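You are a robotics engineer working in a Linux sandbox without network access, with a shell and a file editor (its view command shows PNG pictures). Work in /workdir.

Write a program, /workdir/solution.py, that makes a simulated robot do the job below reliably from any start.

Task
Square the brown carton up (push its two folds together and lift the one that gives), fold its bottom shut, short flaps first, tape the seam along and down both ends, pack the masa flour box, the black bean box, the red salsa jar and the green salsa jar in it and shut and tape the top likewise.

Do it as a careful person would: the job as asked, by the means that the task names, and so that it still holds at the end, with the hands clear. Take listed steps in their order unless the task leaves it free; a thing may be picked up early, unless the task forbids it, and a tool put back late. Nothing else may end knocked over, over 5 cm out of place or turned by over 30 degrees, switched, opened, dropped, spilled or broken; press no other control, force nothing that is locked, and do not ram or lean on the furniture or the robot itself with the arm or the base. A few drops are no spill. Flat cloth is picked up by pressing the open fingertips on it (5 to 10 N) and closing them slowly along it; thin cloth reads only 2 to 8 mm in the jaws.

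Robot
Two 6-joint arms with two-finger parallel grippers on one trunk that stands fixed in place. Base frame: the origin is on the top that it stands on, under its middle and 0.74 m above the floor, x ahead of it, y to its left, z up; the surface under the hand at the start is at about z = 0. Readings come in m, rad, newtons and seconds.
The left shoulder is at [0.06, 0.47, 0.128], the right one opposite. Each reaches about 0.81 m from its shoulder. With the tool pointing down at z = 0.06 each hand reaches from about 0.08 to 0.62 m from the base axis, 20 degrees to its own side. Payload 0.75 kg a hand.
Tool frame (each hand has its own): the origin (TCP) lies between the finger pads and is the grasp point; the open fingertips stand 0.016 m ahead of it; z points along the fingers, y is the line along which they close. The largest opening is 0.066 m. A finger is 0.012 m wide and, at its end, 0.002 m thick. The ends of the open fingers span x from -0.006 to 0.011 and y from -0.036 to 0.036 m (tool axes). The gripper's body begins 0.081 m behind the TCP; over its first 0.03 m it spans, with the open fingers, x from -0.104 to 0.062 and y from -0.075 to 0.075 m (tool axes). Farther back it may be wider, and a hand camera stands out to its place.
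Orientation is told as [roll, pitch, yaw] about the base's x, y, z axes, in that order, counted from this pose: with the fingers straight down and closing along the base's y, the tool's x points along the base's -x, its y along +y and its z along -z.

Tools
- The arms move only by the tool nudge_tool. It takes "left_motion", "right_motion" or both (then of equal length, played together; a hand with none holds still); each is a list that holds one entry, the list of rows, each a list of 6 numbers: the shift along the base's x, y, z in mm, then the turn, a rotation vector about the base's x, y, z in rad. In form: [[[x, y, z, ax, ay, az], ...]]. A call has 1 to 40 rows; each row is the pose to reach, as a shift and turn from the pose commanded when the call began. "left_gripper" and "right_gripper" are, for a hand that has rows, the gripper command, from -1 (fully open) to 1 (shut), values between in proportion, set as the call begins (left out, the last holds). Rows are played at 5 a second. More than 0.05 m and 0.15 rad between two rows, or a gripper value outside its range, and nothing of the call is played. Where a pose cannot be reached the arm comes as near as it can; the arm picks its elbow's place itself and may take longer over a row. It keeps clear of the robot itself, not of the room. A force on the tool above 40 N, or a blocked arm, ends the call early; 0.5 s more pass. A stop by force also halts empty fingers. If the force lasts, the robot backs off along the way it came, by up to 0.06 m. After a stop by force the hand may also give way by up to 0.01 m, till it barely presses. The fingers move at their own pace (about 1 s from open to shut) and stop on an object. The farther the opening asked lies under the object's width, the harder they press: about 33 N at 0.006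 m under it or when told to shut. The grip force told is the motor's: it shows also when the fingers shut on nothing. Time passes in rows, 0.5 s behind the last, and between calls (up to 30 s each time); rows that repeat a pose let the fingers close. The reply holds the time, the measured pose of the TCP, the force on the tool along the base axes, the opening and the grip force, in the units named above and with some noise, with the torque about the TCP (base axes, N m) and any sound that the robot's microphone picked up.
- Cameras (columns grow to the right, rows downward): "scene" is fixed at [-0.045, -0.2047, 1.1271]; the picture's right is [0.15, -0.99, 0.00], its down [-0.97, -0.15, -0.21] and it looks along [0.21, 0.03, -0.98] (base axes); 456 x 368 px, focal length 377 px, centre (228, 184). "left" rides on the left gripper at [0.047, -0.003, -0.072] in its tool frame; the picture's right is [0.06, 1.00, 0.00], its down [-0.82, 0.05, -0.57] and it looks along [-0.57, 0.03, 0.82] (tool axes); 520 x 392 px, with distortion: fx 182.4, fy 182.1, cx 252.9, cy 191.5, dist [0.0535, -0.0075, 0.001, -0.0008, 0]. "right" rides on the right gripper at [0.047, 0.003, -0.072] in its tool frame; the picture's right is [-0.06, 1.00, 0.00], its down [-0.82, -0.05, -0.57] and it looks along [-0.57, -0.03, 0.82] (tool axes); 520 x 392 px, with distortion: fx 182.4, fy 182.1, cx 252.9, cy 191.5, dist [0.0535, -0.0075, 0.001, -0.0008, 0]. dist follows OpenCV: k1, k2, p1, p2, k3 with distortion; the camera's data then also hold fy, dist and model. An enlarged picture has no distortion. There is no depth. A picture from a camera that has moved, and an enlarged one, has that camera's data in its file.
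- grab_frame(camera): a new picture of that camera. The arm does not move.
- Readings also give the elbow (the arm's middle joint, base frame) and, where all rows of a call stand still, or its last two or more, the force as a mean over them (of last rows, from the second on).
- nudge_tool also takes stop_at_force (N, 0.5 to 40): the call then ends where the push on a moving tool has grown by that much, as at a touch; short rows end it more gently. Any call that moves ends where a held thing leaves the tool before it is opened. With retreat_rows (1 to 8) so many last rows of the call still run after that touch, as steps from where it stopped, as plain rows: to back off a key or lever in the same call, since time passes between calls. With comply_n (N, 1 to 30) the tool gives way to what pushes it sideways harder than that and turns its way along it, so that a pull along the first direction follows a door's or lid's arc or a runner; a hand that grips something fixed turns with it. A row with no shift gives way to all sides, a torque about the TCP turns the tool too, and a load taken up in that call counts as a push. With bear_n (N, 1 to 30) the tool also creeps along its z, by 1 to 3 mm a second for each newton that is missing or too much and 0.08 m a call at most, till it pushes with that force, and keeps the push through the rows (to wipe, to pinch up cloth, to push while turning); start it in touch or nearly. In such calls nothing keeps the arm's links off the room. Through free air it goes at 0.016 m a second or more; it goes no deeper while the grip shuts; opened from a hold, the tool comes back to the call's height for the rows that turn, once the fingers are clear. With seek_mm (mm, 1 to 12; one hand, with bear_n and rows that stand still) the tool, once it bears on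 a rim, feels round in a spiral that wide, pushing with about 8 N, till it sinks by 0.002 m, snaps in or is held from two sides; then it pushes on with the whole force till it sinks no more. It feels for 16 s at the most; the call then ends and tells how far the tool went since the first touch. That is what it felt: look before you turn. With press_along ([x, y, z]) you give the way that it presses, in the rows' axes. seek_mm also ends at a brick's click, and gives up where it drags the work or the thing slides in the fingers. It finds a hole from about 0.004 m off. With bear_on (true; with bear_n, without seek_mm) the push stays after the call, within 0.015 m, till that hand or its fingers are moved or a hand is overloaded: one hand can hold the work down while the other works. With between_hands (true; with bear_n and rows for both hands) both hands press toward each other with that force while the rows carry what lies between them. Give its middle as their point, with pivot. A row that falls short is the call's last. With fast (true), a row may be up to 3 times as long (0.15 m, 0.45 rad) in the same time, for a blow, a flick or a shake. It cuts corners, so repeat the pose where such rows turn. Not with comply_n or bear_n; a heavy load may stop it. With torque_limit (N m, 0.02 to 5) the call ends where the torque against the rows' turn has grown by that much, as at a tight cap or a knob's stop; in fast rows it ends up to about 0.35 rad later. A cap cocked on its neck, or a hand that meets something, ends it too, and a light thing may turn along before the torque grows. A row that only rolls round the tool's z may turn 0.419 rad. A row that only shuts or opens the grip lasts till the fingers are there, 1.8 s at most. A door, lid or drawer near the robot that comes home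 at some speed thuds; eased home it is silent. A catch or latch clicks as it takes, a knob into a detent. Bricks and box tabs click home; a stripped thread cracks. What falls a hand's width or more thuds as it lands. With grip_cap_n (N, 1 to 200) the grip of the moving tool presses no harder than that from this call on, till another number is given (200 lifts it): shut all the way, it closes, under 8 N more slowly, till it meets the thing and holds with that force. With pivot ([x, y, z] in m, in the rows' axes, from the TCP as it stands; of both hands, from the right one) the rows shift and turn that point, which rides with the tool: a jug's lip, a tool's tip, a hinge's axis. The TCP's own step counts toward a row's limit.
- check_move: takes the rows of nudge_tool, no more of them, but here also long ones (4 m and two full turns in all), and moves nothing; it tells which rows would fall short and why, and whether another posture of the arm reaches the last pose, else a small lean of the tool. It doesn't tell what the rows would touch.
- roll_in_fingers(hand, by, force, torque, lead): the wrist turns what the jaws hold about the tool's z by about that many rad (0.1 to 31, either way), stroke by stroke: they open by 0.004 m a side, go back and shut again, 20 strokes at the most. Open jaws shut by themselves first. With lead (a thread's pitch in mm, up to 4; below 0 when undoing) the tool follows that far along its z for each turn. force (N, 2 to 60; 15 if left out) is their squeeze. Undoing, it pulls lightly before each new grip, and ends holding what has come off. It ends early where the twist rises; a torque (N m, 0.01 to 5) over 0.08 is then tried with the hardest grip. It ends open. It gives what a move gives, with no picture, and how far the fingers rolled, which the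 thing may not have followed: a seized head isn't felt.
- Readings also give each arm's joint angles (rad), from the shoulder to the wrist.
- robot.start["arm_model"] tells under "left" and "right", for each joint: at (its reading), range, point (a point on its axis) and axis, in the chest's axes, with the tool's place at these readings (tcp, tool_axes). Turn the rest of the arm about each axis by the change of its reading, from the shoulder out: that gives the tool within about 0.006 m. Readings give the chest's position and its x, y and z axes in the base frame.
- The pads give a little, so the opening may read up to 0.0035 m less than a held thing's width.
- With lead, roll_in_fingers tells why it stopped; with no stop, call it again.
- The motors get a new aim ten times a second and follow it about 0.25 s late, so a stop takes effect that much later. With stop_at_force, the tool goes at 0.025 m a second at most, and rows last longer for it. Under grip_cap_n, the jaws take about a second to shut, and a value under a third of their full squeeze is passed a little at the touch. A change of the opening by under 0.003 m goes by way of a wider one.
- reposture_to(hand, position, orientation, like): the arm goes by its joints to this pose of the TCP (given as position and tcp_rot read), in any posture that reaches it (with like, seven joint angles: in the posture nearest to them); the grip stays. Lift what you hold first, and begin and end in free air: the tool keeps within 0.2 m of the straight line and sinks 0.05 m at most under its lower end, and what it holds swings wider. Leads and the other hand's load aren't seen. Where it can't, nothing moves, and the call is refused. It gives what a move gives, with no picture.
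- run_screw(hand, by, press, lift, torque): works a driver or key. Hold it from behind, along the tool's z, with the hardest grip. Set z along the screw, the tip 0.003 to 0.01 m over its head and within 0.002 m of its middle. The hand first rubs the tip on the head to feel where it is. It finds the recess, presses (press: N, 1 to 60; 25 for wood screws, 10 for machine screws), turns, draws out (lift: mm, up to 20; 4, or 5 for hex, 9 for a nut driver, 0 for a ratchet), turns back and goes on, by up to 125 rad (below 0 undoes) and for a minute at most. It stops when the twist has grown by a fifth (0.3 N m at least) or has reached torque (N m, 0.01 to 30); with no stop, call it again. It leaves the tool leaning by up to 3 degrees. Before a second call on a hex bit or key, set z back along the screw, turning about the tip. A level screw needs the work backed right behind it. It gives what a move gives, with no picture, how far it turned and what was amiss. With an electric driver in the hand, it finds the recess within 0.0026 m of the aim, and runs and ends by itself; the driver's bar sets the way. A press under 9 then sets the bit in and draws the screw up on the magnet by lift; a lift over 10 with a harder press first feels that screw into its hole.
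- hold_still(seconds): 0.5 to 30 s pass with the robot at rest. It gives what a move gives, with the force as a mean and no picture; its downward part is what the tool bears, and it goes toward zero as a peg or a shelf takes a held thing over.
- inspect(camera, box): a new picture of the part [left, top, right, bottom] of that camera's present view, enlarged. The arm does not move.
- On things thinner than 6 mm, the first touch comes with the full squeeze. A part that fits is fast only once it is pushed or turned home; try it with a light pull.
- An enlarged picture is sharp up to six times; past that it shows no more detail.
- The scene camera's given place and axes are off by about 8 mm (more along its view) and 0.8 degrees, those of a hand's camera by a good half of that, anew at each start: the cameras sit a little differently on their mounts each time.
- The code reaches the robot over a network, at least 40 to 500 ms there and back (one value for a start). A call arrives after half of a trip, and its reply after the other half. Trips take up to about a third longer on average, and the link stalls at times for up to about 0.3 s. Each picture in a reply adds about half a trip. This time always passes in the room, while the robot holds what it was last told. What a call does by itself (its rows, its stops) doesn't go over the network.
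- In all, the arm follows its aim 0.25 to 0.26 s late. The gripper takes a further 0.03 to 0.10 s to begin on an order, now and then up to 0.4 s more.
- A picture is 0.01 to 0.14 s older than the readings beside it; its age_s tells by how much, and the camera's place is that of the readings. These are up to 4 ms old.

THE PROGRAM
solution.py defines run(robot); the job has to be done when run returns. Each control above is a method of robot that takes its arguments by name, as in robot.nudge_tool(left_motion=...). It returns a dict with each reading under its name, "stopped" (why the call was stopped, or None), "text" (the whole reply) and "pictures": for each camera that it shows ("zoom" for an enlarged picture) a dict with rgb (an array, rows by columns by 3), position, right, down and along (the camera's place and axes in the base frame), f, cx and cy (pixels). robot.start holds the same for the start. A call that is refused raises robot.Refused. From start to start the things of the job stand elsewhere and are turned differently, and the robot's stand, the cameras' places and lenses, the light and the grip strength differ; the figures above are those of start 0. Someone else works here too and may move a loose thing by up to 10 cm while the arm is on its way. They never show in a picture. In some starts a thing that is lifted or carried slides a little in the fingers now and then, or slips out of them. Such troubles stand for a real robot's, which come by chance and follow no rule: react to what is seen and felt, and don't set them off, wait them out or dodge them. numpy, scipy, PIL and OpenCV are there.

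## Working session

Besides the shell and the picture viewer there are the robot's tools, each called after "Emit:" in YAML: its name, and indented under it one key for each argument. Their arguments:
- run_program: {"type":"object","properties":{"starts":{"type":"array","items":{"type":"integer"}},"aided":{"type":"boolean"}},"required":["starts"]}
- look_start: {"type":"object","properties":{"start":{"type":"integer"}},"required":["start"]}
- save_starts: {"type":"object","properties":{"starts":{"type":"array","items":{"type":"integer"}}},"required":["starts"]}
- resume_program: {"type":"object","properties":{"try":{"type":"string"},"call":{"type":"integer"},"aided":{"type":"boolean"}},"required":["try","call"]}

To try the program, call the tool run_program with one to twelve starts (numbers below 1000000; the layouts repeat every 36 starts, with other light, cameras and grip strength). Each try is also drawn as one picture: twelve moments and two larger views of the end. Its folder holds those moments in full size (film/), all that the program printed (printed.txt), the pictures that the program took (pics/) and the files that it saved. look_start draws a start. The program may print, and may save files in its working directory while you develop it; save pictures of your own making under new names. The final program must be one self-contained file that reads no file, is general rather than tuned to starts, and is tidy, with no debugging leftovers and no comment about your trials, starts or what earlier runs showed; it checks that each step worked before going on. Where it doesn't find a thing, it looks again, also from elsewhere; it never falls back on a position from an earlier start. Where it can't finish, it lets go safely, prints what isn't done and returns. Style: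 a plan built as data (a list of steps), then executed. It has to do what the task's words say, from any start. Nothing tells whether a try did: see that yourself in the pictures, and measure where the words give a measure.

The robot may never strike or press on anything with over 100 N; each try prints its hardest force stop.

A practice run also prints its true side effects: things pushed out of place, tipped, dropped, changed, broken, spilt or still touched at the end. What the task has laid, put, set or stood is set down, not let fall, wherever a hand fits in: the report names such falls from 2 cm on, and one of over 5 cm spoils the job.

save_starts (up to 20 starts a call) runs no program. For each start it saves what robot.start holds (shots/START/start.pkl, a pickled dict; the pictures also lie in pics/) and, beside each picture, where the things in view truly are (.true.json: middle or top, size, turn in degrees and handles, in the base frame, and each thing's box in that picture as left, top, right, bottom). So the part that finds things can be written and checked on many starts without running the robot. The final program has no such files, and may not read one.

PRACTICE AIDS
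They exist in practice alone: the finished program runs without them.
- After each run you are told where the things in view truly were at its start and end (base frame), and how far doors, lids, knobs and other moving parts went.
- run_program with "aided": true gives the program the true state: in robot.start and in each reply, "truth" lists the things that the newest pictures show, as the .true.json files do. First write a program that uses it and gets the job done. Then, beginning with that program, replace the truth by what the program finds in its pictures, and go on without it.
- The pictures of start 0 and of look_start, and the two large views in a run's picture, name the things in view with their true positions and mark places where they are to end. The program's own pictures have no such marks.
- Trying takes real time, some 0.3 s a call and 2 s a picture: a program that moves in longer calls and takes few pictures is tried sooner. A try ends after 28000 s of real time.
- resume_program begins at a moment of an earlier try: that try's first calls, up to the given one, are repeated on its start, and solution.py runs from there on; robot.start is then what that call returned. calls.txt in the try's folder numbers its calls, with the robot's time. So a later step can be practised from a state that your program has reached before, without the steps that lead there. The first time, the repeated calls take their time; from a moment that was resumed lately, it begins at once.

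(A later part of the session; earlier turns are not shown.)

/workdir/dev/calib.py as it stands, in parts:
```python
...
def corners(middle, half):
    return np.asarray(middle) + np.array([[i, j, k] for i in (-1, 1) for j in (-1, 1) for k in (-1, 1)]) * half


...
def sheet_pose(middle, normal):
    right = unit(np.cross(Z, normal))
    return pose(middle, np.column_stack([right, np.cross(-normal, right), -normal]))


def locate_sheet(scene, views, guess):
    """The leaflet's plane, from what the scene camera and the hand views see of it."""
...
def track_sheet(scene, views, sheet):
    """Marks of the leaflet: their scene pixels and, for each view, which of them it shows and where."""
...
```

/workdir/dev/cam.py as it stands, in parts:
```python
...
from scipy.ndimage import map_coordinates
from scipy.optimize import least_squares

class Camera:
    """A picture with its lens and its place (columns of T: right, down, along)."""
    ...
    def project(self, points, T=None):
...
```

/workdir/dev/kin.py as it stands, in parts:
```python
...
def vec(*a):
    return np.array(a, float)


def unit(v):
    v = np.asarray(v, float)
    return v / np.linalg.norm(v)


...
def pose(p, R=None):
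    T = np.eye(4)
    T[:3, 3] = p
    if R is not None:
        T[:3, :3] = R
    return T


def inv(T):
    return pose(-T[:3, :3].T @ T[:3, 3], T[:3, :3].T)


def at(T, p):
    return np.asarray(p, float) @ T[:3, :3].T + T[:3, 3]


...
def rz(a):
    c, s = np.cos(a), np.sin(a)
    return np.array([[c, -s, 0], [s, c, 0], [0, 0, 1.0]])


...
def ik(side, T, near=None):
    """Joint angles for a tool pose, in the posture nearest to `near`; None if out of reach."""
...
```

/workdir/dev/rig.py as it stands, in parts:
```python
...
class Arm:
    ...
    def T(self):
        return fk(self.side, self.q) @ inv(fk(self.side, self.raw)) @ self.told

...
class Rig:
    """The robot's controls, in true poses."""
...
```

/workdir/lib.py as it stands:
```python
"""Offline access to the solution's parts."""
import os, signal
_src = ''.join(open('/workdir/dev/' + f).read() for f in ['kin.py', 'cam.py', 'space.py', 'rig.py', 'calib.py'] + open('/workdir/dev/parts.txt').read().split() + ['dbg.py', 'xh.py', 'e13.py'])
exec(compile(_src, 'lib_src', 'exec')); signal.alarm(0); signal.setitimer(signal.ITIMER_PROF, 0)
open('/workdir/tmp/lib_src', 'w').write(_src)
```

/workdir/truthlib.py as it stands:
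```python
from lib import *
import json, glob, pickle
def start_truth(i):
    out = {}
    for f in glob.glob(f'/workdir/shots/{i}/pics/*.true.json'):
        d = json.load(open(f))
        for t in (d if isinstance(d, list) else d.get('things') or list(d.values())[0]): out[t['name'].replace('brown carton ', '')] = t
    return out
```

Emit:
run_program:
  starts: [1,2,5,7,9,12]
  aided: true

```text
start 1: the program ran to its end; ended at 58 s after 39 calls; force stops 0; side effects: none; picture: runs/059_start1/film.png
truly, at the start (base frame, m): masa flour box middle [0.305, 0.028, 0.038], turned 100.0 degrees; brown carton inside top [0.049, -0.234, 0.079], turned -90.0 degrees; black bean box middle [0.22, -0.069, 0.033], turned -131.0 degrees; red salsa jar middle [0.389, -0.048, 0.036], turned -157.0 degrees; green salsa jar middle [0.091, -0.072, 0.036], turned 159.0 degrees; red tape gun middle [0.324, -0.428, 0.029], turned -88.0 degrees; brown carton back top flap middle [0.184, -0.382, 0.011], turned to 0.0 degrees (shut 90.0, open 0.0); carton leaflet middle [0.599, -0.258, 0.133], turned -105.0 degrees; brown carton back wall middle [0.095, -0.383, 0.011], turned to 178.0 degrees (shut 90.0, open 0.0); brown carton front top flap middle [0.183, -0.233, 0.002], turned to 0.0 degrees (shut 90.0, open 0.0); brown carton left top flap middle [0.179, -0.202, 0.008], turned to 0.0 degrees (shut 90.0, open 0.0)
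truly, at the end (base frame, m): brown carton middle [0.094, -0.233, 0.002], turned -90.0 degrees; masa flour box middle [0.305, 0.028, 0.038], turned 100.0 degrees; brown carton inside top [0.049, -0.234, 0.079], turned -90.0 degrees; black bean box middle [0.22, -0.069, 0.033], turned -131.0 degrees; red salsa jar middle [0.389, -0.048, 0.036], turned -157.0 degrees; green salsa jar middle [0.091, -0.072, 0.036], turned 159.0 degrees; brown carton back top flap middle [0.184, -0.382, 0.011], turned to 0.0 degrees (shut 90.0, open 0.0); red tape gun middle [0.324, -0.428, 0.029], turned -88.0 degrees; brown carton back wall middle [0.095, -0.383, 0.011], turned to 178.0 degrees (shut 90.0, open 0.0); brown carton front top flap middle [0.183, -0.233, 0.002], turned to 0.0 degrees (shut 90.0, open 0.0); brown carton left top flap middle [0.179, -0.202, 0.008], turned to 0.0 degrees (shut 90.0, open 0.0); brown carton back bottom flap middle [0.006, -0.384, 0.011], turned to 0.0 degrees (shut 90.0, open 0.0); brown carton left wall middle [0.094, -0.203, 0.008], turned to 2.0 degrees (shut 90.0, open 0.0); brown carton front bottom flap middle [0.005, -0.234, 0.002], turned to 0.0 degrees (shut 90.0, open 0.0); brown carton left bottom flap middle [0.009, -0.204, 0.008], turned to 0.0 degrees (shut 90.0, open 0.0); carton leaflet middle [0.599, -0.258, 0.133], turned -105.0 degrees
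truly, parts that move: brown carton back top flap turns from 90 (shut) to 0 (open) degrees: 0 at the start, 0 to 0 on the way, 0 at the end; brown carton back wall turns from 90 (shut) to 0 (open) degrees: 178 at the start, 178 to 178 on the way, 178 at the end; brown carton front top flap turns from 90 (shut) to 0 (open) degrees: 0 at the start, 0 to 0 on the way, 0 at the end; brown carton left top flap turns from 90 (shut) to 0 (open) degrees: 0 at the start, 0 to 0 on the way, 0 at the end; brown carton back bottom flap turns from 90 (shut) to 0 (open) degrees: 0 at the start, 0 to 0 on the way, 0 at the end; brown carton left wall turns from 90 (shut) to 0 (open) degrees: 2 at the start, 2 to 2 on the way, 2 at the end; brown carton front bottom flap turns from 90 (shut) to 0 (open) degrees: 0 at the start, 0 to 0 on the way, 0 at the end; brown carton left bottom flap turns from 90 (shut) to 0 (open) degrees: 0 at the start, 0 to 0 on the way, 0 at the end
   ~~ 24 left {'pole': -4}
   !! 28 ["left hand out of reach, approached as far as the arm can: row 4 (row 4: the arm can't take that pose from this posture; short by 0.012 m and 0.052 rad)"]
   !! 32 ["left hand out of reach, approached as far as the arm can: row 2 (row 2: the arm can't take that pose from this posture; short by 0.004 m and 0.035 rad)"]
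calib 0.038739028313289514 12 11.831177774999999 [ 0.0009  0.007  -0.0035  0.0016 -0.0076 -0.0017] [-0.1  0.8 -1.1  0.9  2.  -0.6] [-0.  -0.3  0.2  0.8  0.3 -0.4]
## saved  call 33
   !! 34 ["left hand out of reach, approached as far as the arm can: row 1 (row 1: the arm can't take that pose from this posture; short by 0.019 m and 0.105 rad)"]

start 2: the program crashed; ended at 53 s after 33 calls; force stops 0; side effects: none; picture: runs/059_start2/film.png
truly, at the start (base frame, m): masa flour box middle [0.356, -0.048, 0.038], turned 67.0 degrees; black bean box middle [0.381, -0.15, 0.033], turned -172.0 degrees; red salsa jar middle [0.148, 0.049, 0.036], turned -126.0 degrees; green salsa jar middle [0.227, -0.07, 0.036], turned -19.0 degrees; carton leaflet middle [0.531, -0.3, 0.133], turned -90.0 degrees; red tape gun middle [0.315, -0.444, 0.029], turned -86.0 degrees; brown carton back top flap middle [0.186, -0.395, 0.011], turned to 0.0 degrees (shut 90.0, open 0.0); brown carton front top flap middle [0.186, -0.245, 0.002], turned to 0.0 degrees (shut 90.0, open 0.0); brown carton left top flap middle [0.182, -0.215, 0.008], turned to 0.0 degrees (shut 90.0, open 0.0); brown carton back wall middle [0.097, -0.395, 0.011], turned to 178.0 degrees (shut 90.0, open 0.0); brown carton left wall middle [0.097, -0.215, 0.008], turned to 2.0 degrees (shut 90.0, open 0.0); brown carton back bottom flap middle [0.008, -0.395, 0.011], turned to 0.0 degrees (shut 90.0, open 0.0); brown carton left bottom flap middle [0.012, -0.215, 0.008], turned to 0.0 degrees (shut 90.0, open 0.0); brown carton front bottom flap middle [0.008, -0.245, 0.002], turned to 0.0 degrees (shut 90.0, open 0.0)
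truly, at the end (base frame, m): masa flour box middle [0.356, -0.048, 0.038], turned 67.0 degrees; black bean box middle [0.381, -0.15, 0.033], turned -172.0 degrees; red salsa jar middle [0.148, 0.049, 0.036], turned -126.0 degrees; green salsa jar middle [0.227, -0.07, 0.036], turned -19.0 degrees; brown carton back top flap middle [0.186, -0.395, 0.011], turned to 0.0 degrees (shut 90.0, open 0.0); red tape gun middle [0.315, -0.444, 0.029], turned -86.0 degrees; brown carton back wall middle [0.097, -0.395, 0.011], turned to 178.0 degrees (shut 90.0, open 0.0); brown carton front top flap middle [0.186, -0.245, 0.002], turned to 0.0 degrees (shut 90.0, open 0.0); brown carton left top flap middle [0.182, -0.215, 0.008], turned to 0.0 degrees (shut 90.0, open 0.0); brown carton back bottom flap middle [0.008, -0.395, 0.011], turned to 0.0 degrees (shut 90.0, open 0.0); brown carton left wall middle [0.097, -0.215, 0.008], turned to 2.0 degrees (shut 90.0, open 0.0); carton leaflet middle [0.531, -0.3, 0.133], turned -90.0 degrees; brown carton front bottom flap middle [0.008, -0.245, 0.002], turned to 0.0 degrees (shut 90.0, open 0.0); brown carton left bottom flap middle [0.012, -0.215, 0.008], turned to 0.0 degrees (shut 90.0, open 0.0)
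truly, parts that move: brown carton back top flap turns from 90 (shut) to 0 (open) degrees: 0 at the start, 0 to 0 on the way, 0 at the end; brown carton front top flap turns from 90 (shut) to 0 (open) degrees: 0 at the start, 0 to 0 on the way, 0 at the end; brown carton left top flap turns from 90 (shut) to 0 (open) degrees: 0 at the start, 0 to 0 on the way, 0 at the end; brown carton back wall turns from 90 (shut) to 0 (open) degrees: 178 at the start, 178 to 178 on the way, 178 at the end; brown carton left wall turns from 90 (shut) to 0 (open) degrees: 2 at the start, 2 to 2 on the way, 2 at the end; brown carton back bottom flap turns from 90 (shut) to 0 (open) degrees: 0 at the start, 0 to 0 on the way, 0 at the end; brown carton left bottom flap turns from 90 (shut) to 0 (open) degrees: 0 at the start, 0 to 0 on the way, 0 at the end; brown carton front bottom flap turns from 90 (shut) to 0 (open) degrees: 0 at the start, 0 to 0 on the way, 0 at the end
   !! 32 ["left hand out of reach, approached as far as the arm can: row 3 (row 3: the arm can't take that pose from this posture; short by 0.005 m and 0.017 rad)"]
Traceback (most recent call last):
  File "solution.py", line 926, in run
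    r = calibrate(rig); print('calib', r[1], r[3], time.process_time() - t, np.round(r[0][:6], 4), np.degrees(rig.left.offset).round(1), np.degrees(rig.right.offset).round(1))
  File "solution.py", line 689, in calibrate
    raise Trouble('the leaflet could not be matched for the calibration')
<run_path>.Trouble: the leaflet could not be matched for the calibration

start 5: the program ran to its end; ended at 71 s after 39 calls; force stops 0; side effects: none; picture: runs/059_start5/film.png
truly, at the start (base frame, m): masa flour box middle [0.368, -0.031, 0.038], turned 176.0 degrees; brown carton inside top [0.029, -0.248, 0.079], turned -75.0 degrees; black bean box middle [0.268, -0.114, 0.033], turned -87.0 degrees; red salsa jar middle [0.17, -0.062, 0.036], turned 157.0 degrees; green salsa jar middle [0.231, 0.181, 0.036], turned 60.0 degrees; red tape gun middle [0.312, -0.425, 0.029], turned -90.0 degrees; brown carton back top flap middle [0.196, -0.359, 0.011], turned to 0.0 degrees (shut 90.0, open 0.0); brown carton back wall middle [0.11, -0.381, 0.011], turned to 178.0 degrees (shut 90.0, open 0.0); carton leaflet middle [0.574, -0.317, 0.133], turned -108.0 degrees; brown carton front top flap middle [0.158, -0.214, 0.002], turned to 0.0 degrees (shut 90.0, open 0.0); brown carton back bottom flap middle [0.025, -0.404, 0.011], turned to 0.0 degrees (shut 90.0, open 0.0); brown carton left top flap middle [0.147, -0.186, 0.008], turned to 0.0 degrees (shut 90.0, open 0.0); brown carton left wall middle [0.065, -0.207, 0.008], turned to 2.0 degrees (shut 90.0, open 0.0); brown carton front bottom flap middle [-0.014, -0.259, 0.002], turned to 0.0 degrees (shut 90.0, open 0.0)
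truly, at the end (base frame, m): brown carton middle [0.072, -0.237, 0.002], turned -75.0 degrees; masa flour box middle [0.368, -0.031, 0.038], turned 176.0 degrees; brown carton inside top [0.029, -0.248, 0.079], turned -75.0 degrees; black bean box middle [0.268, -0.114, 0.033], turned -87.0 degrees; red salsa jar middle [0.17, -0.062, 0.036], turned 157.0 degrees; green salsa jar middle [0.231, 0.181, 0.036], turned 60.0 degrees; red tape gun middle [0.312, -0.425, 0.029], turned -90.0 degrees; brown carton back top flap middle [0.196, -0.359, 0.011], turned to 0.0 degrees (shut 90.0, open 0.0); brown carton back wall middle [0.11, -0.381, 0.011], turned to 178.0 degrees (shut 90.0, open 0.0); brown carton back bottom flap middle [0.025, -0.404, 0.011], turned to 0.0 degrees (shut 90.0, open 0.0); brown carton front top flap middle [0.158, -0.214, 0.002], turned to 0.0 degrees (shut 90.0, open 0.0); brown carton left top flap middle [0.147, -0.186, 0.008], turned to 0.0 degrees (shut 90.0, open 0.0); brown carton left wall middle [0.065, -0.207, 0.008], turned to 2.0 degrees (shut 90.0, open 0.0); brown carton front bottom flap middle [-0.014, -0.259, 0.002], turned to 0.0 degrees (shut 90.0, open 0.0); brown carton left bottom flap middle [-0.017, -0.229, 0.008], turned to 0.0 degrees (shut 90.0, open 0.0); carton leaflet middle [0.574, -0.317, 0.133], turned -108.0 degrees
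truly, parts that move: brown carton back top flap turns from 90 (shut) to 0 (open) degrees: 0 at the start, 0 to 0 on the way, 0 at the end; brown carton back wall turns from 90 (shut) to 0 (open) degrees: 178 at the start, 178 to 178 on the way, 178 at the end; brown carton front top flap turns from 90 (shut) to 0 (open) degrees: 0 at the start, 0 to 0 on the way, 0 at the end; brown carton back bottom flap turns from 90 (shut) to 0 (open) degrees: 0 at the start, 0 to 0 on the way, 0 at the end; brown carton left top flap turns from 90 (shut) to 0 (open) degrees: 0 at the start, 0 to 0 on the way, 0 at the end; brown carton left wall turns from 90 (shut) to 0 (open) degrees: 2 at the start, 2 to 2 on the way, 2 at the end; brown carton front bottom flap turns from 90 (shut) to 0 (open) degrees: 0 at the start, 0 to 0 on the way, 0 at the end; brown carton left bottom flap turns from 90 (shut) to 0 (open) degrees: 0 at the start, 0 to 0 on the way, 0 at the end
   !! 32 ["left hand out of reach, approached as far as the arm can: row 2 (row 2: the arm can't take that pose from this posture; short by 0.007 m and 0.052 rad)"]
calib 0.023824381596126813 11 13.982918401000001 [-0.0002 -0.0036  0.0012  0.0036  0.0028  0.0063] [-0.8  0.3 -0.1  2.6  0.8  1.6] [ 0.4 -0.1  0.2 -1.2  0.3  3.9]
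## saved  call 33

start 7: the program ran to its end; ended at 72 s after 39 calls; force stops 0; side effects: none; picture: runs/059_start7/film.png
truly, at the start (base frame, m): masa flour box middle [0.375, -0.082, 0.038], turned -3.0 degrees; brown carton inside top [0.052, -0.245, 0.079], turned -90.0 degrees; black bean box middle [0.379, -0.235, 0.033], turned 15.0 degrees; red salsa jar middle [0.129, -0.061, 0.036], turned 149.0 degrees; green salsa jar middle [0.202, 0.059, 0.036], turned 43.0 degrees; red tape gun middle [0.315, -0.443, 0.029], turned -86.0 degrees; carton leaflet middle [0.531, -0.3, 0.133], turned -90.0 degrees; brown carton back top flap middle [0.186, -0.395, 0.011], turned to 0.0 degrees (shut 90.0, open 0.0); brown carton back wall middle [0.097, -0.395, 0.011], turned to 178.0 degrees (shut 90.0, open 0.0); brown carton front top flap middle [0.186, -0.245, 0.002], turned to 0.0 degrees (shut 90.0, open 0.0)
truly, at the end (base frame, m): brown carton middle [0.097, -0.245, 0.002], turned -90.0 degrees; masa flour box middle [0.375, -0.082, 0.038], turned -3.0 degrees; brown carton inside top [0.052, -0.245, 0.079], turned -90.0 degrees; black bean box middle [0.379, -0.235, 0.033], turned 15.0 degrees; red salsa jar middle [0.129, -0.061, 0.036], turned 149.0 degrees; green salsa jar middle [0.202, 0.059, 0.036], turned 43.0 degrees; brown carton back top flap middle [0.186, -0.395, 0.011], turned to 0.0 degrees (shut 90.0, open 0.0); red tape gun middle [0.315, -0.443, 0.029], turned -86.0 degrees; brown carton back wall middle [0.097, -0.395, 0.011], turned to 178.0 degrees (shut 90.0, open 0.0); brown carton front top flap middle [0.186, -0.245, 0.002], turned to 0.0 degrees (shut 90.0, open 0.0); brown carton left top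 flap middle [0.182, -0.215, 0.008], turned to 0.0 degrees (shut 90.0, open 0.0); brown carton back bottom flap middle [0.008, -0.395, 0.011], turned to 0.0 degrees (shut 90.0, open 0.0); brown carton left wall middle [0.097, -0.215, 0.008], turned to 2.0 degrees (shut 90.0, open 0.0); brown carton front bottom flap middle [0.008, -0.245, 0.002], turned to 0.0 degrees (shut 90.0, open 0.0); carton leaflet middle [0.531, -0.3, 0.133], turned -90.0 degrees; brown carton left bottom flap middle [0.012, -0.215, 0.008], turned to 0.0 degrees (shut 90.0, open 0.0)
truly, parts that move: brown carton back top flap turns from 90 (shut) to 0 (open) degrees: 0 at the start, 0 to 0 on the way, 0 at the end; brown carton back wall turns from 90 (shut) to 0 (open) degrees: 178 at the start, 178 to 178 on the way, 178 at the end; brown carton front top flap turns from 90 (shut) to 0 (open) degrees: 0 at the start, 0 to 0 on the way, 0 at the end; brown carton left top flap turns from 90 (shut) to 0 (open) degrees: 0 at the start, 0 to 0 on the way, 0 at the end; brown carton back bottom flap turns from 90 (shut) to 0 (open) degrees: 0 at the start, 0 to 0 on the way, 0 at the end; brown carton left wall turns from 90 (shut) to 0 (open) degrees: 2 at the start, 2 to 2 on the way, 2 at the end; brown carton front bottom flap turns from 90 (shut) to 0 (open) degrees: 0 at the start, 0 to 0 on the way, 0 at the end; brown carton left bottom flap turns from 90 (shut) to 0 (open) degrees: 0 at the start, 0 to 0 on the way, 0 at the end
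   !! 32 ["left hand out of reach, approached as far as the arm can: row 3 (row 3: the arm can't take that pose from this posture; short by 0.017 m and 0.105 rad)"]
calib 0.02909758692263528 14 15.359720911 [-0.0067  0.001   0.0046 -0.0147  0.0078  0.0033] [0.3 0.1 0.2 0.4 0.8 1.4] [-0.7 -0.2 -0.1  3.2 -0.8  5.4]
## saved  call 33

start 9: the program ran to its end; ended at 78 s after 39 calls; force stops 0; side effects: none; picture: runs/059_start9/film.png
truly, at the start (base frame, m): brown carton middle [0.085, -0.29, 0.002], turned -105.0 degrees; masa flour box middle [0.312, -0.094, 0.038], turned 106.0 degrees; brown carton inside top [0.042, -0.279, 0.079], turned -105.0 degrees; black bean box middle [0.226, -0.063, 0.033], turned 106.0 degrees; red salsa jar middle [0.272, 0.205, 0.036], turned -78.0 degrees; green salsa jar middle [0.127, 0.03, 0.036], turned -82.0 degrees; red tape gun middle [0.293, -0.318, 0.029], turned -87.0 degrees; brown carton back top flap middle [0.133, -0.458, 0.011], turned to 0.0 degrees (shut 90.0, open 0.0); carton leaflet middle [0.525, -0.193, 0.133], turned -99.0 degrees; brown carton front top flap middle [0.171, -0.313, 0.002], turned to 0.0 degrees (shut 90.0, open 0.0); brown carton left top flap middle [0.175, -0.283, 0.008], turned to 0.0 degrees (shut 90.0, open 0.0); brown carton back wall middle [0.047, -0.435, 0.011], turned to 178.0 degrees (shut 90.0, open 0.0)
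truly, at the end (base frame, m): brown carton middle [0.085, -0.29, 0.002], turned -105.0 degrees; masa flour box middle [0.312, -0.094, 0.038], turned 106.0 degrees; brown carton inside top [0.042, -0.279, 0.079], turned -105.0 degrees; black bean box middle [0.226, -0.063, 0.033], turned 106.0 degrees; red salsa jar middle [0.272, 0.205, 0.036], turned -78.0 degrees; green salsa jar middle [0.127, 0.03, 0.036], turned -82.0 degrees; red tape gun middle [0.293, -0.318, 0.029], turned -87.0 degrees; brown carton back top flap middle [0.133, -0.458, 0.011], turned to 0.0 degrees (shut 90.0, open 0.0); brown carton front top flap middle [0.171, -0.313, 0.002], turned to 0.0 degrees (shut 90.0, open 0.0); brown carton left top flap middle [0.175, -0.283, 0.008], turned to 0.0 degrees (shut 90.0, open 0.0); brown carton back wall middle [0.047, -0.435, 0.011], turned to 178.0 degrees (shut 90.0, open 0.0); brown carton left wall middle [0.093, -0.261, 0.008], turned to 2.0 degrees (shut 90.0, open 0.0); brown carton back bottom flap middle [-0.039, -0.412, 0.011], turned to 0.0 degrees (shut 90.0, open 0.0); brown carton front bottom flap middle [-0.001, -0.267, 0.002], turned to 0.0 degrees (shut 90.0, open 0.0); brown carton left bottom flap middle [0.01, -0.239, 0.008], turned to 0.0 degrees (shut 90.0, open 0.0); carton leaflet middle [0.525, -0.193, 0.133], turned -99.0 degrees
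truly, parts that move: brown carton back top flap turns from 90 (shut) to 0 (open) degrees: 0 at the start, 0 to 0 on the way, 0 at the end; brown carton front top flap turns from 90 (shut) to 0 (open) degrees: 0 at the start, 0 to 0 on the way, 0 at the end; brown carton left top flap turns from 90 (shut) to 0 (open) degrees: 0 at the start, 0 to 0 on the way, 0 at the end; brown carton back wall turns from 90 (shut) to 0 (open) degrees: 178 at the start, 178 to 178 on the way, 178 at the end; brown carton left wall turns from 90 (shut) to 0 (open) degrees: 2 at the start, 2 to 2 on the way, 2 at the end; brown carton back bottom flap turns from 90 (shut) to 0 (open) degrees: 0 at the start, 0 to 0 on the way, 0 at the end; brown carton front bottom flap turns from 90 (shut) to 0 (open) degrees: 0 at the start, 0 to 0 on the way, 0 at the end; brown carton left bottom flap turns from 90 (shut) to 0 (open) degrees: 0 at the start, 0 to 0 on the way, 0 at the end
   ~~ 24 left {'pole': -7}
   !! 32 ["left hand out of reach, approached as far as the arm can: row 2 (row 2: the arm can't take that pose from this posture; short by 0.009 m and 0.07 rad)"]
calib 0.02298569786541329 13 13.828461498000001 [ 0.009   0.0036  0.0027  0.0051  0.0035 -0.0003] [-0.3  0.1  0.1  1.1  0.8  0.4] [ 0.  -0.5  0.6  0.5 -0.5 -1.2]
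## saved  call 33

start 12: the program ran to its end; ended at 65 s after 39 calls; force stops 0; side effects: none; picture: runs/059_start12/film.png
truly, at the start (base frame, m): masa flour box middle [0.329, 0.057, 0.038], turned -37.0 degrees; brown carton inside top [0.04, -0.238, 0.079], turned -96.0 degrees; black bean box middle [0.274, -0.071, 0.033], turned -43.0 degrees; red salsa jar middle [0.225, 0.136, 0.036], turned -159.0 degrees; green salsa jar middle [0.134, -0.01, 0.036], turned 113.0 degrees; red tape gun middle [0.286, -0.384, 0.029], turned -83.0 degrees; carton leaflet middle [0.502, -0.249, 0.133], turned -96.0 degrees; brown carton back top flap middle [0.156, -0.402, 0.011], turned to 0.0 degrees (shut 90.0, open 0.0); brown carton front top flap middle [0.173, -0.253, 0.002], turned to 0.0 degrees (shut 90.0, open 0.0); brown carton back wall middle [0.068, -0.392, 0.011], turned to 178.0 degrees (shut 90.0, open 0.0); brown carton left top flap middle [0.172, -0.222, 0.008], turned to 0.0 degrees (shut 90.0, open 0.0); brown carton left wall middle [0.088, -0.213, 0.008], turned to 2.0 degrees (shut 90.0, open 0.0)
truly, at the end (base frame, m): brown carton middle [0.085, -0.243, 0.002], turned -96.0 degrees; masa flour box middle [0.329, 0.057, 0.038], turned -37.0 degrees; brown carton inside top [0.04, -0.238, 0.079], turned -96.0 degrees; black bean box middle [0.274, -0.071, 0.033], turned -43.0 degrees; red salsa jar middle [0.225, 0.136, 0.036], turned -159.0 degrees; green salsa jar middle [0.134, -0.01, 0.036], turned 113.0 degrees; red tape gun middle [0.286, -0.384, 0.029], turned -83.0 degrees; brown carton back top flap middle [0.156, -0.402, 0.011], turned to 0.0 degrees (shut 90.0, open 0.0); brown carton back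 wall middle [0.068, -0.392, 0.011], turned to 178.0 degrees (shut 90.0, open 0.0); brown carton front top flap middle [0.173, -0.253, 0.002], turned to 0.0 degrees (shut 90.0, open 0.0); brown carton left top flap middle [0.172, -0.222, 0.008], turned to 0.0 degrees (shut 90.0, open 0.0); brown carton left wall middle [0.088, -0.213, 0.008], turned to 2.0 degrees (shut 90.0, open 0.0); brown carton back bottom flap middle [-0.02, -0.382, 0.011], turned to 0.0 degrees (shut 90.0, open 0.0); carton leaflet middle [0.502, -0.249, 0.133], turned -96.0 degrees; brown carton front bottom flap middle [-0.004, -0.233, 0.002], turned to 0.0 degrees (shut 90.0, open 0.0); brown carton left bottom flap middle [0.004, -0.203, 0.008], turned to 0.0 degrees (shut 90.0, open 0.0)
truly, parts that move: brown carton back top flap turns from 90 (shut) to 0 (open) degrees: 0 at the start, 0 to 0 on the way, 0 at the end; brown carton front top flap turns from 90 (shut) to 0 (open) degrees: 0 at the start, 0 to 0 on the way, 0 at the end; brown carton back wall turns from 90 (shut) to 0 (open) degrees: 178 at the start, 178 to 178 on the way, 178 at the end; brown carton left top flap turns from 90 (shut) to 0 (open) degrees: 0 at the start, 0 to 0 on the way, 0 at the end; brown carton left wall turns from 90 (shut) to 0 (open) degrees: 2 at the start, 2 to 2 on the way, 2 at the end; brown carton back bottom flap turns from 90 (shut) to 0 (open) degrees: 0 at the start, 0 to 0 on the way, 0 at the end; brown carton front bottom flap turns from 90 (shut) to 0 (open) degrees: 0 at the start, 0 to 0 on the way, 0 at the end; brown carton left bottom flap turns from 90 (shut) to 0 (open) degrees: 0 at the start, 0 to 0 on the way, 0 at the end
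   !! 32 ["left hand out of reach, approached as far as the arm can: row 4 (row 4: the arm can't take that pose from this posture; short by 0.018 m and 0.105 rad)"]
calib 0.07264163051537242 13 13.657474225 [-0.0003  0.0036  0.0136  0.0069 -0.0092 -0.0218] [ 1.9 -0.5  0.2 -3.1  2.4 -1.4] [ 0.1 -0.4  0.1  1.5 -0.4  1.3]
## saved  call 33
   !! 34 ["left hand out of reach, approached as far as the arm can: row 1 (row 1: the arm can't take that pose from this posture; short by 0.027 m and 0.105 rad)"]
```

```bash
cd /workdir; ./mont.py 059_start2 zoom,right 6 310; cat runs/059_start2/pics/004_right.json | head -c 600
```

```text
/workdir/runs/059_start2 17
{"position": [0.1916, -0.3009, 0.3782], "right": [-0.0074, 1.0, 0.0065], "down": [0.8327, 0.0025, 0.5538], "along": [0.5537, 0.0095, -0.8327], "f": 182.4, "cx": 252.9, "cy": 191.5, "fy": 182.1, "dist": [0.0535, -0.0075, 0.001, -0.0008, 0], "model": "radial", "age_s": 0.048}
```

View /workdir/tmp/m.png

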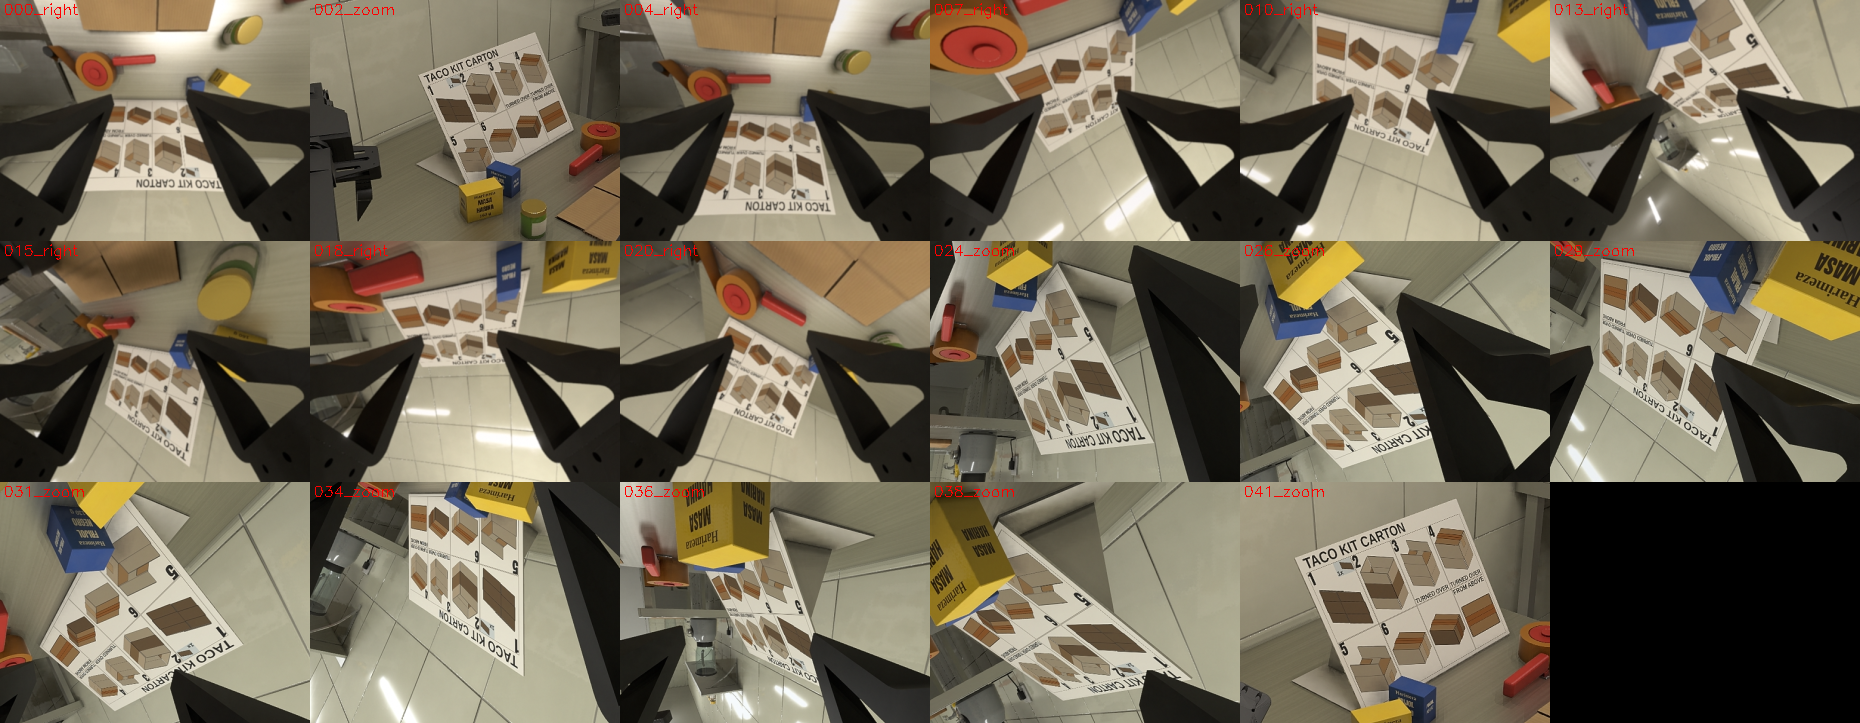

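```bash
cd /workdir; cat runs/059_start2/pics/024_zoom.json; echo; cat > calh.py <<'E'
from truthlib import *
import sys
def load(f):
    d=json.load(open(f)); d['rgb']=cv2.imread(f[:-5]+'.png')[...,::-1].copy(); return d
def shots_of(run,i):
    st=pickle.load(open(f'/workdir/shots/{i}/start.pkl','rb'))
    class Rb: start=st
    rig=Rig(Rb); shots=[]; scenes=[]
    for f in sorted(glob.glob(f'/workdir/runs/{run}_start{i}/pics/*.json'))[3:]:
        if 'true' in f: continue
        c=Camera(load(f))
        if c.T[2,3]>0.6: scenes.append(c); 
        elif len(scenes)==1:
            side='right' if (f.endswith('right.json')) else 'left'
            shots.append((rig.arms[side], ik(side,c.told@inv(rig.mounts[side])), c))
    return rig,shots,scenes
if __name__=='__main__':
  for i in map(int,sys.argv[1:]):
    rig,shots,scenes=shots_of('059',i); T=start_truth(i)['carton leaflet']
    sheet = sheet_pose(vec(0.54, -0.28, 0.13), unit(vec(-2, 0, 1)))
    for n in (3,7):
        f=locate_sheet(scenes[0],[s[2] for s in shots[:n]],sheet); sheet=sheet if f is None else f
        print(i,None if f is None else (f[:3,3],f[:3,2]),T['centre'],T['yaw'])
    marks,seen=track_sheet(scenes[1],[s[2] for s in shots],sheet)
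    print(len(marks),[None if s is None else len(s[0]) for s in seen])
E
python3 calh.py 2 1 5 7 9 12
```

```text
{"position": [0.2685, 0.246, 0.2933], "right": [0.8918, 0.4518, -0.0223], "down": [0.2477, -0.4467, 0.8596], "along": [0.3784, -0.7722, -0.5103], "f": 465.8, "cx": 211.7, "cy": 85.4, "age_s": 0.027}
2 (array([ 0.5035, -0.2965,  0.1718]), array([ 0.7879,  0.055 , -0.6134])) [0.531, -0.3, 0.133] -90.0
2 (array([ 0.5064, -0.2895,  0.158 ]), array([ 0.8252, -0.0165, -0.5646])) [0.531, -0.3, 0.133] -90.0
145 [110, None, None, None, 102, None, None, 131, 121, 130, 133, 126, None, 115]
1 (array([ 0.5813, -0.2691,  0.152 ]), array([ 0.8318, -0.2071, -0.515 ])) [0.599, -0.258, 0.133] -105.0
1 (array([ 0.59  , -0.2521,  0.147 ]), array([ 0.8335, -0.2   , -0.515 ])) [0.599, -0.258, 0.133] -105.0
130 [119, None, 101, 80, 103, 75, 98, 124, 117, 116, 119, 124, 114, 118]
5 (array([ 0.5619, -0.3019,  0.1344]), array([ 0.8422, -0.2964, -0.4504])) [0.574, -0.317, 0.133] -108.0
5 (array([ 0.5759, -0.2979,  0.1281]), array([ 0.8286, -0.2897, -0.479 ])) [0.574, -0.317, 0.133] -108.0
135 [None, None, 116, None, 102, None, None, 130, 125, 127, 133, 131, 123, 130]
7 (array([ 0.5373, -0.2885,  0.1458]), array([ 0.8942, -0.0166, -0.4474])) [0.531, -0.3, 0.133] -90.0
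7 (array([ 0.5383, -0.2827,  0.1515]), array([ 0.8925, -0.0251, -0.4504])) [0.531, -0.3, 0.133] -90.0
127 [113, 97, 105, 80, 109, 89, 122, 119, 105, 106, 106, 96, 87, 95]
9 (array([ 0.528 , -0.2191,  0.136 ]), array([ 0.8587, -0.1018, -0.5023])) [0.525, -0.193, 0.133] -99.0
9 (array([ 0.5279, -0.1972,  0.1407]), array([ 0.8639, -0.1199, -0.4892])) [0.525, -0.193, 0.133] -99.0
131 [106, None, 97, 93, 116, None, 124, 125, 106, 112, 120, 130, 113, 111]
12 (array([ 0.4744, -0.2461,  0.1558]), array([ 0.8422, -0.1048, -0.5289])) [0.502, -0.249, 0.133] -96.0
12 (array([ 0.4783, -0.2468,  0.1584]), array([ 0.8506, -0.1033, -0.5155])) [0.502, -0.249, 0.133] -96.0
126 [101, 98, 102, 67, 89, 89, 114, 120, 105, 101, 104, 94, 60, 82]
```

```bash
cd /workdir; ./mont.py 059_start9 left,right,zoom 4 470 43-60; cp tmp/m.png tmp/m1.png; ./mont.py 059_start12 left,right,zoom 4 470 43-60; python3 -c "
import cv2,numpy as np
a,b=cv2.imread('/workdir/tmp/m1.png'),cv2.imread('/workdir/tmp/m.png'); cv2.imwrite('/workdir/tmp/m.png',np.vstack([a,b]))"; ls runs/059_start9/pics | tail -8
```

```text
/workdir/runs/059_start9 4
/workdir/runs/059_start12 4
044_left.json
044_left.png
045_right.json
045_right.png
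047_zoom.json
047_zoom.png
048_zoom.json
048_zoom.png
```

View /workdir/tmp/m.png

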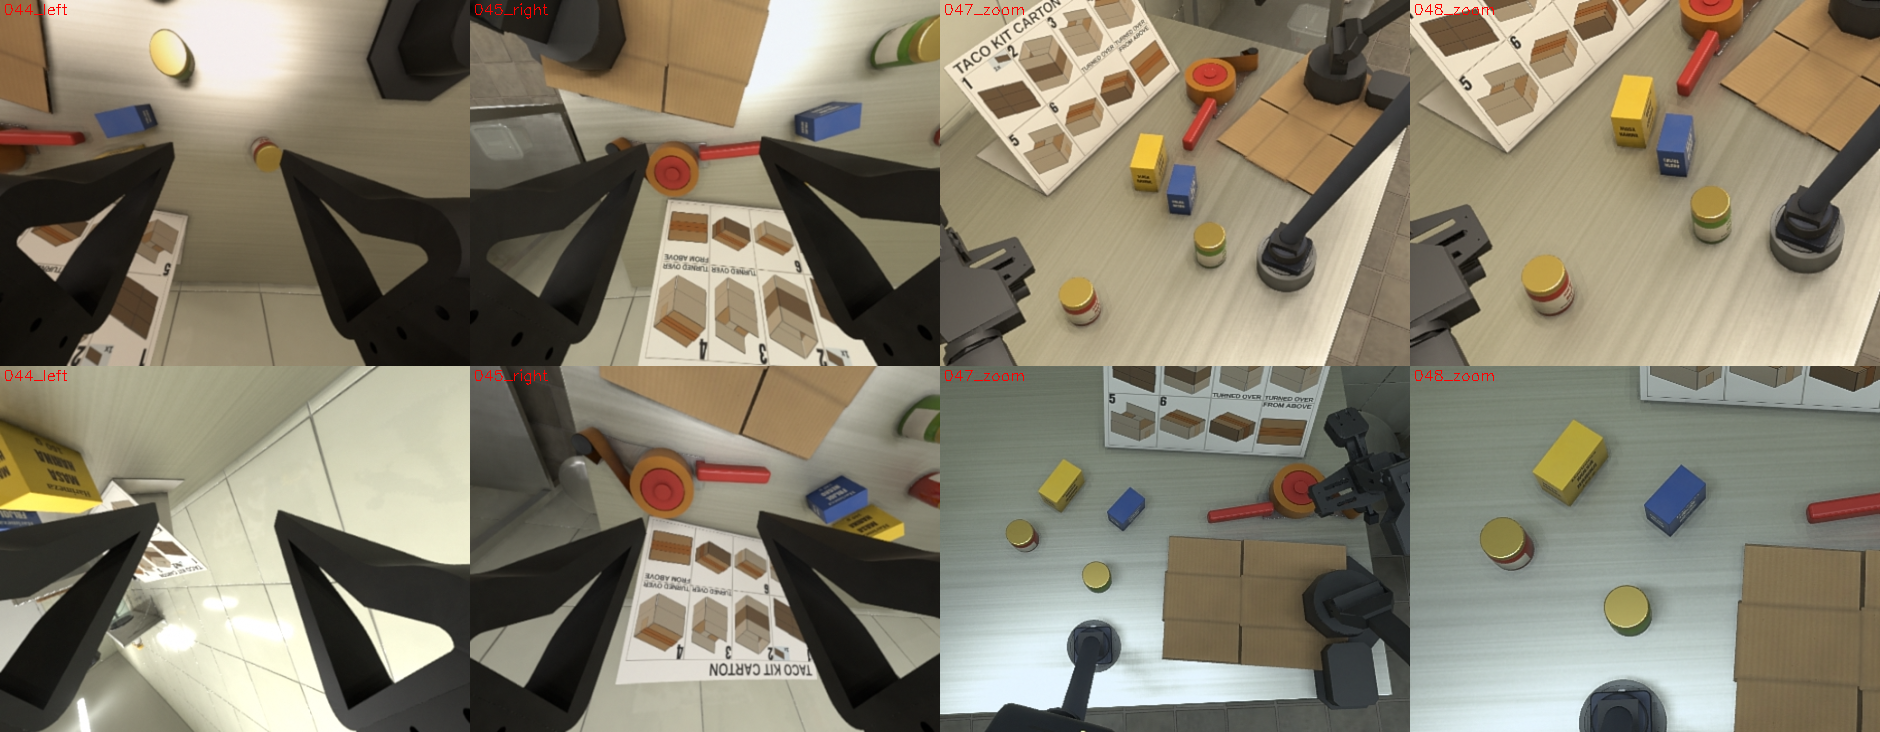

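```bash
cd /workdir/dev; cat > see.py <<'E'


def ramp(x, middle, width):
    return np.clip((x - middle) / width + 0.5, 0, 1)


# Colours, told by the logarithms of red over green (u) and of green over blue (v), counted from the table's.
COLOURS = {
    'card': lambda u, v: ramp(u + 0.5 * v, 0.145, 0.09) * ramp(u - 0.4 * v, 0.02, 0.04) * ramp(v - 0.4 * u, -0.02, 0.05),
    'yellow': lambda u, v: ramp(v, 0.36, 0.2) * ramp(0.5 * v - u, 0, 0.05) * ramp(u, -0.1, 0.06),
    'gold': lambda u, v: ramp(v, 0.22, 0.12) * ramp(0.5 * v - u, 0, 0.05) * ramp(u, -0.07, 0.06),
    'blue': lambda u, v: ramp(-u - v, 0.48, 0.2),
    'red': lambda u, v: ramp(u - v, 0.2, 0.15),
    'orange': lambda u, v: ramp(u, 0.29, 0.08),
}


class View(Camera):
    """A picture that can be searched for shapes of a colour."""

    def tints(self, table):
        """Sets the colours against the table's, which is looked for near the given tint and returned."""
        self.light = cv2.GaussianBlur(self.rgb.astype(np.float32), (0, 0), 0.8)
        tint = -np.diff(np.log(self.light + 3), axis=2)
        plain = tint[(self.light.min(2) > 50) & (self.light.max(2) < 235)][::7]
        for reach in (0.06, 0.04):
            near = plain[np.linalg.norm(plain - table, axis=1) < reach]
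            table = np.median(near, 0) if len(near) > 1500 else table
        self.tint, self.hidden = tint - table.astype(np.float32), np.zeros(tint.shape[:2], np.float32)
        return table

    def share(self, colour):
        return COLOURS[colour](*self.tint.transpose(2, 0, 1)) * ramp(self.light.max(2), 22, 12) * (1 - self.hidden)

    def evidence(self, colour):
        """1 where the colour is, -1 where the table shows, and little where something else may hide either."""
        off = np.linalg.norm(self.tint, axis=2)
        table = np.maximum(ramp(-off, -0.2, 0.1) * ramp(self.light.max(2), 115, 40),
                           ramp(-off, -0.09, 0.04) * ramp(self.light.max(2), 50, 20)) * (1 - self.hidden)
        share = self.share(colour)
        return share - (1 - share) * (0.12 + 0.88 * table)

    def outline(self, pieces):
        """1 inside the picture of some convex pieces, each given by its corners."""
        mask = np.zeros(self.rgb.shape[:2], np.float32)
        if ((pieces - self.T[:3, 3]) @ self.T[:3, 2]).min() > 0.01:
            for px in (self.project(pieces).clip(-4000, 4000) * 16).round().astype(np.int32):
                cv2.fillConvexPoly(mask, cv2.convexHull(px), 1.0, cv2.LINE_8, 4)
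        return mask


class Sight:
    """The evidence for one colour in several views, to which shapes are fitted."""

    def __init__(self, views, colour):
        self.views, self.maps = views, [view.evidence(colour) for view in views]

    def score(self, pieces):
        return sum(float(m.ravel() @ view.outline(pieces).ravel()) for view, m in zip(self.views, self.maps))

    def fit(self, shape, start, steps, doubt=0.0):
        """The numbers for which the shape covers the colour best; `doubt` is the cost of straying from the start."""
        start, steps = np.array(start, float), np.array(steps, float)
        x, edge = np.zeros(len(start)), np.sqrt(max(self.score(shape(start)), 400))
        for size in (1.0, 0.4):
            x = minimize(lambda x: edge * np.sum(doubt * x * x) - self.score(shape(start + x * steps)), x, method='Nelder-Mead',
                         options=dict(initial_simplex=x + size * np.eye(len(x) + 1, len(x), -1), xatol=0.04, fatol=1e9,
                                      maxfev=70 * len(x), adaptive=True)).x
        return start + x * steps

    def search(self, shape, height, size, turns, region):
        """The best places (x, y, turn) for a shape whose top has this height and is about this wide."""
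        xs, ys = (np.arange(low, high, 0.005) for low, high in region)
        grid = np.stack(np.meshgrid(xs, ys, [height], indexing='ij'), -1)[:, :, 0]
        total = 0
        for view, m in zip(self.views, self.maps):
            px = view.project(grid).astype(np.float32)
            total = total + cv2.remap(m, px[..., 0], px[..., 1], cv2.INTER_NEAREST) * ((grid - view.T[:3, 3]) @ view.T[:3, 2] > 0.02)
        total = cv2.GaussianBlur(total.astype(np.float32), (0, 0), size / 0.02)
        found = []
        for _ in range(3):
            p = grid[np.unravel_index(total.argmax(), total.shape)]
            total[np.linalg.norm(grid - p, axis=2) < 0.7 * size] = -9
            found += sorted((vec(p[0], p[1], turn) for turn in turns), key=lambda x: -self.score(shape(x)))[:2]
        found.sort(key=lambda x: -self.score(shape(x)))
        found = [self.fit(shape, x, (size / 5, size / 5, 0.2)) for x in found[:4] if self.score(shape(x)) > 0.3 * self.score(shape(found[0]))]
        return sorted(found, key=lambda x: -self.score(shape(x)))

    def match(self, pieces):
        """How well a shape agrees with the views: the colour against the table inside it, less the colour round it."""
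        good = bad = area = 0
        for view, m in zip(self.views, self.maps):
            inside = view.outline(pieces)
            width = int(0.12 * np.sqrt(inside.sum())) * 2 + 3
            rim = cv2.dilate(inside, np.ones((width, width))) - cv2.dilate(inside, np.ones((3, 3)))
            good += (m.clip(0) * inside).sum()
            bad += ((-m - 0.12).clip(0) * inside).sum() + (m.clip(0) * rim).sum()
            area = max(area, inside.sum())
        return max(0.0, 1 - bad / (good + 1)) * min(1.0, good / (0.5 * area + 50))


def flat(x, z=0.0):
    return pose((x[0], x[1], z), rz(x[2]))


def block(low, high):
    return corners(np.add(low, high) / 2, np.subtract(high, low) / 2)


def disc(x, y, radius, low, high):
    turn = np.arange(16) * np.pi / 8
    return np.array([(x + radius * np.cos(a), y + radius * np.sin(a), z) for a in turn for z in (low, high)])


def placed(pieces, z=0.0):
    """The shape that these pieces make when they stand at (x, y, turn)."""
    return lambda x: at(flat(x, z), pieces)
E
sed -i 's/from scipy.optimize import least_squares/from scipy.optimize import least_squares, minimize/' cam.py
echo see.py > parts.txt
cd ..; cat > tmp/c.py <<'E'
from truthlib import *
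import time
def views_of(f):
    d=pickle.load(open(f,'rb')); vs=[]
    for x in d['views']:
        v=View.__new__(View); v.__dict__.update(x); vs.append(v)
    return vs,d
def table_tint(v):
    g=np.stack(np.meshgrid(np.arange(0,.45,.01),np.arange(-.5,.6,.01),[0]),-1).reshape(-1,3)
    px=v.project(g).round().astype(int); ok=(px>=0).all(1)&(px<v.rgb.shape[1::-1]).all(1)
    c=v.rgb[px[ok,1],px[ok,0]].astype(float); c=c[(c.min(1)>70)&(c.max(1)<235)]
    return np.median(-np.diff(np.log(c+3),axis=1),0)
if __name__=='__main__':
  rows=[]
  for i in (1,5,7,9,12):
    vs,d=views_of(f'runs/059_start{i}/views.pkl'); T=d['truth']
    for v in vs:
        t0=table_tint(v); t1=v.tints(t0)
    row=[]
    for v in (vs[0],vs[1],vs[2]):
        im=np.zeros(v.rgb.shape,np.float32)
        im+= (-v.evidence('blue')).clip(0)[...,None]*90
        for k,c in dict(card=(40,90,150),gold=(0,170,0),yellow=(0,80,255),blue=(255,60,0),orange=(255,0,200),red=(0,0,255)).items():
            s=v.share(k)[...,None]; im=im*(1-s)+s*c if k not in('yellow',) else im+s*c
        row.append(cv2.resize(im.clip(0,255).astype(np.uint8),(400,310)))
    rows.append(np.vstack(row))
  cv2.imwrite('tmp/m.png',np.hstack(rows))
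E
python3 tmp/c.py
```

```text
(no output)
```

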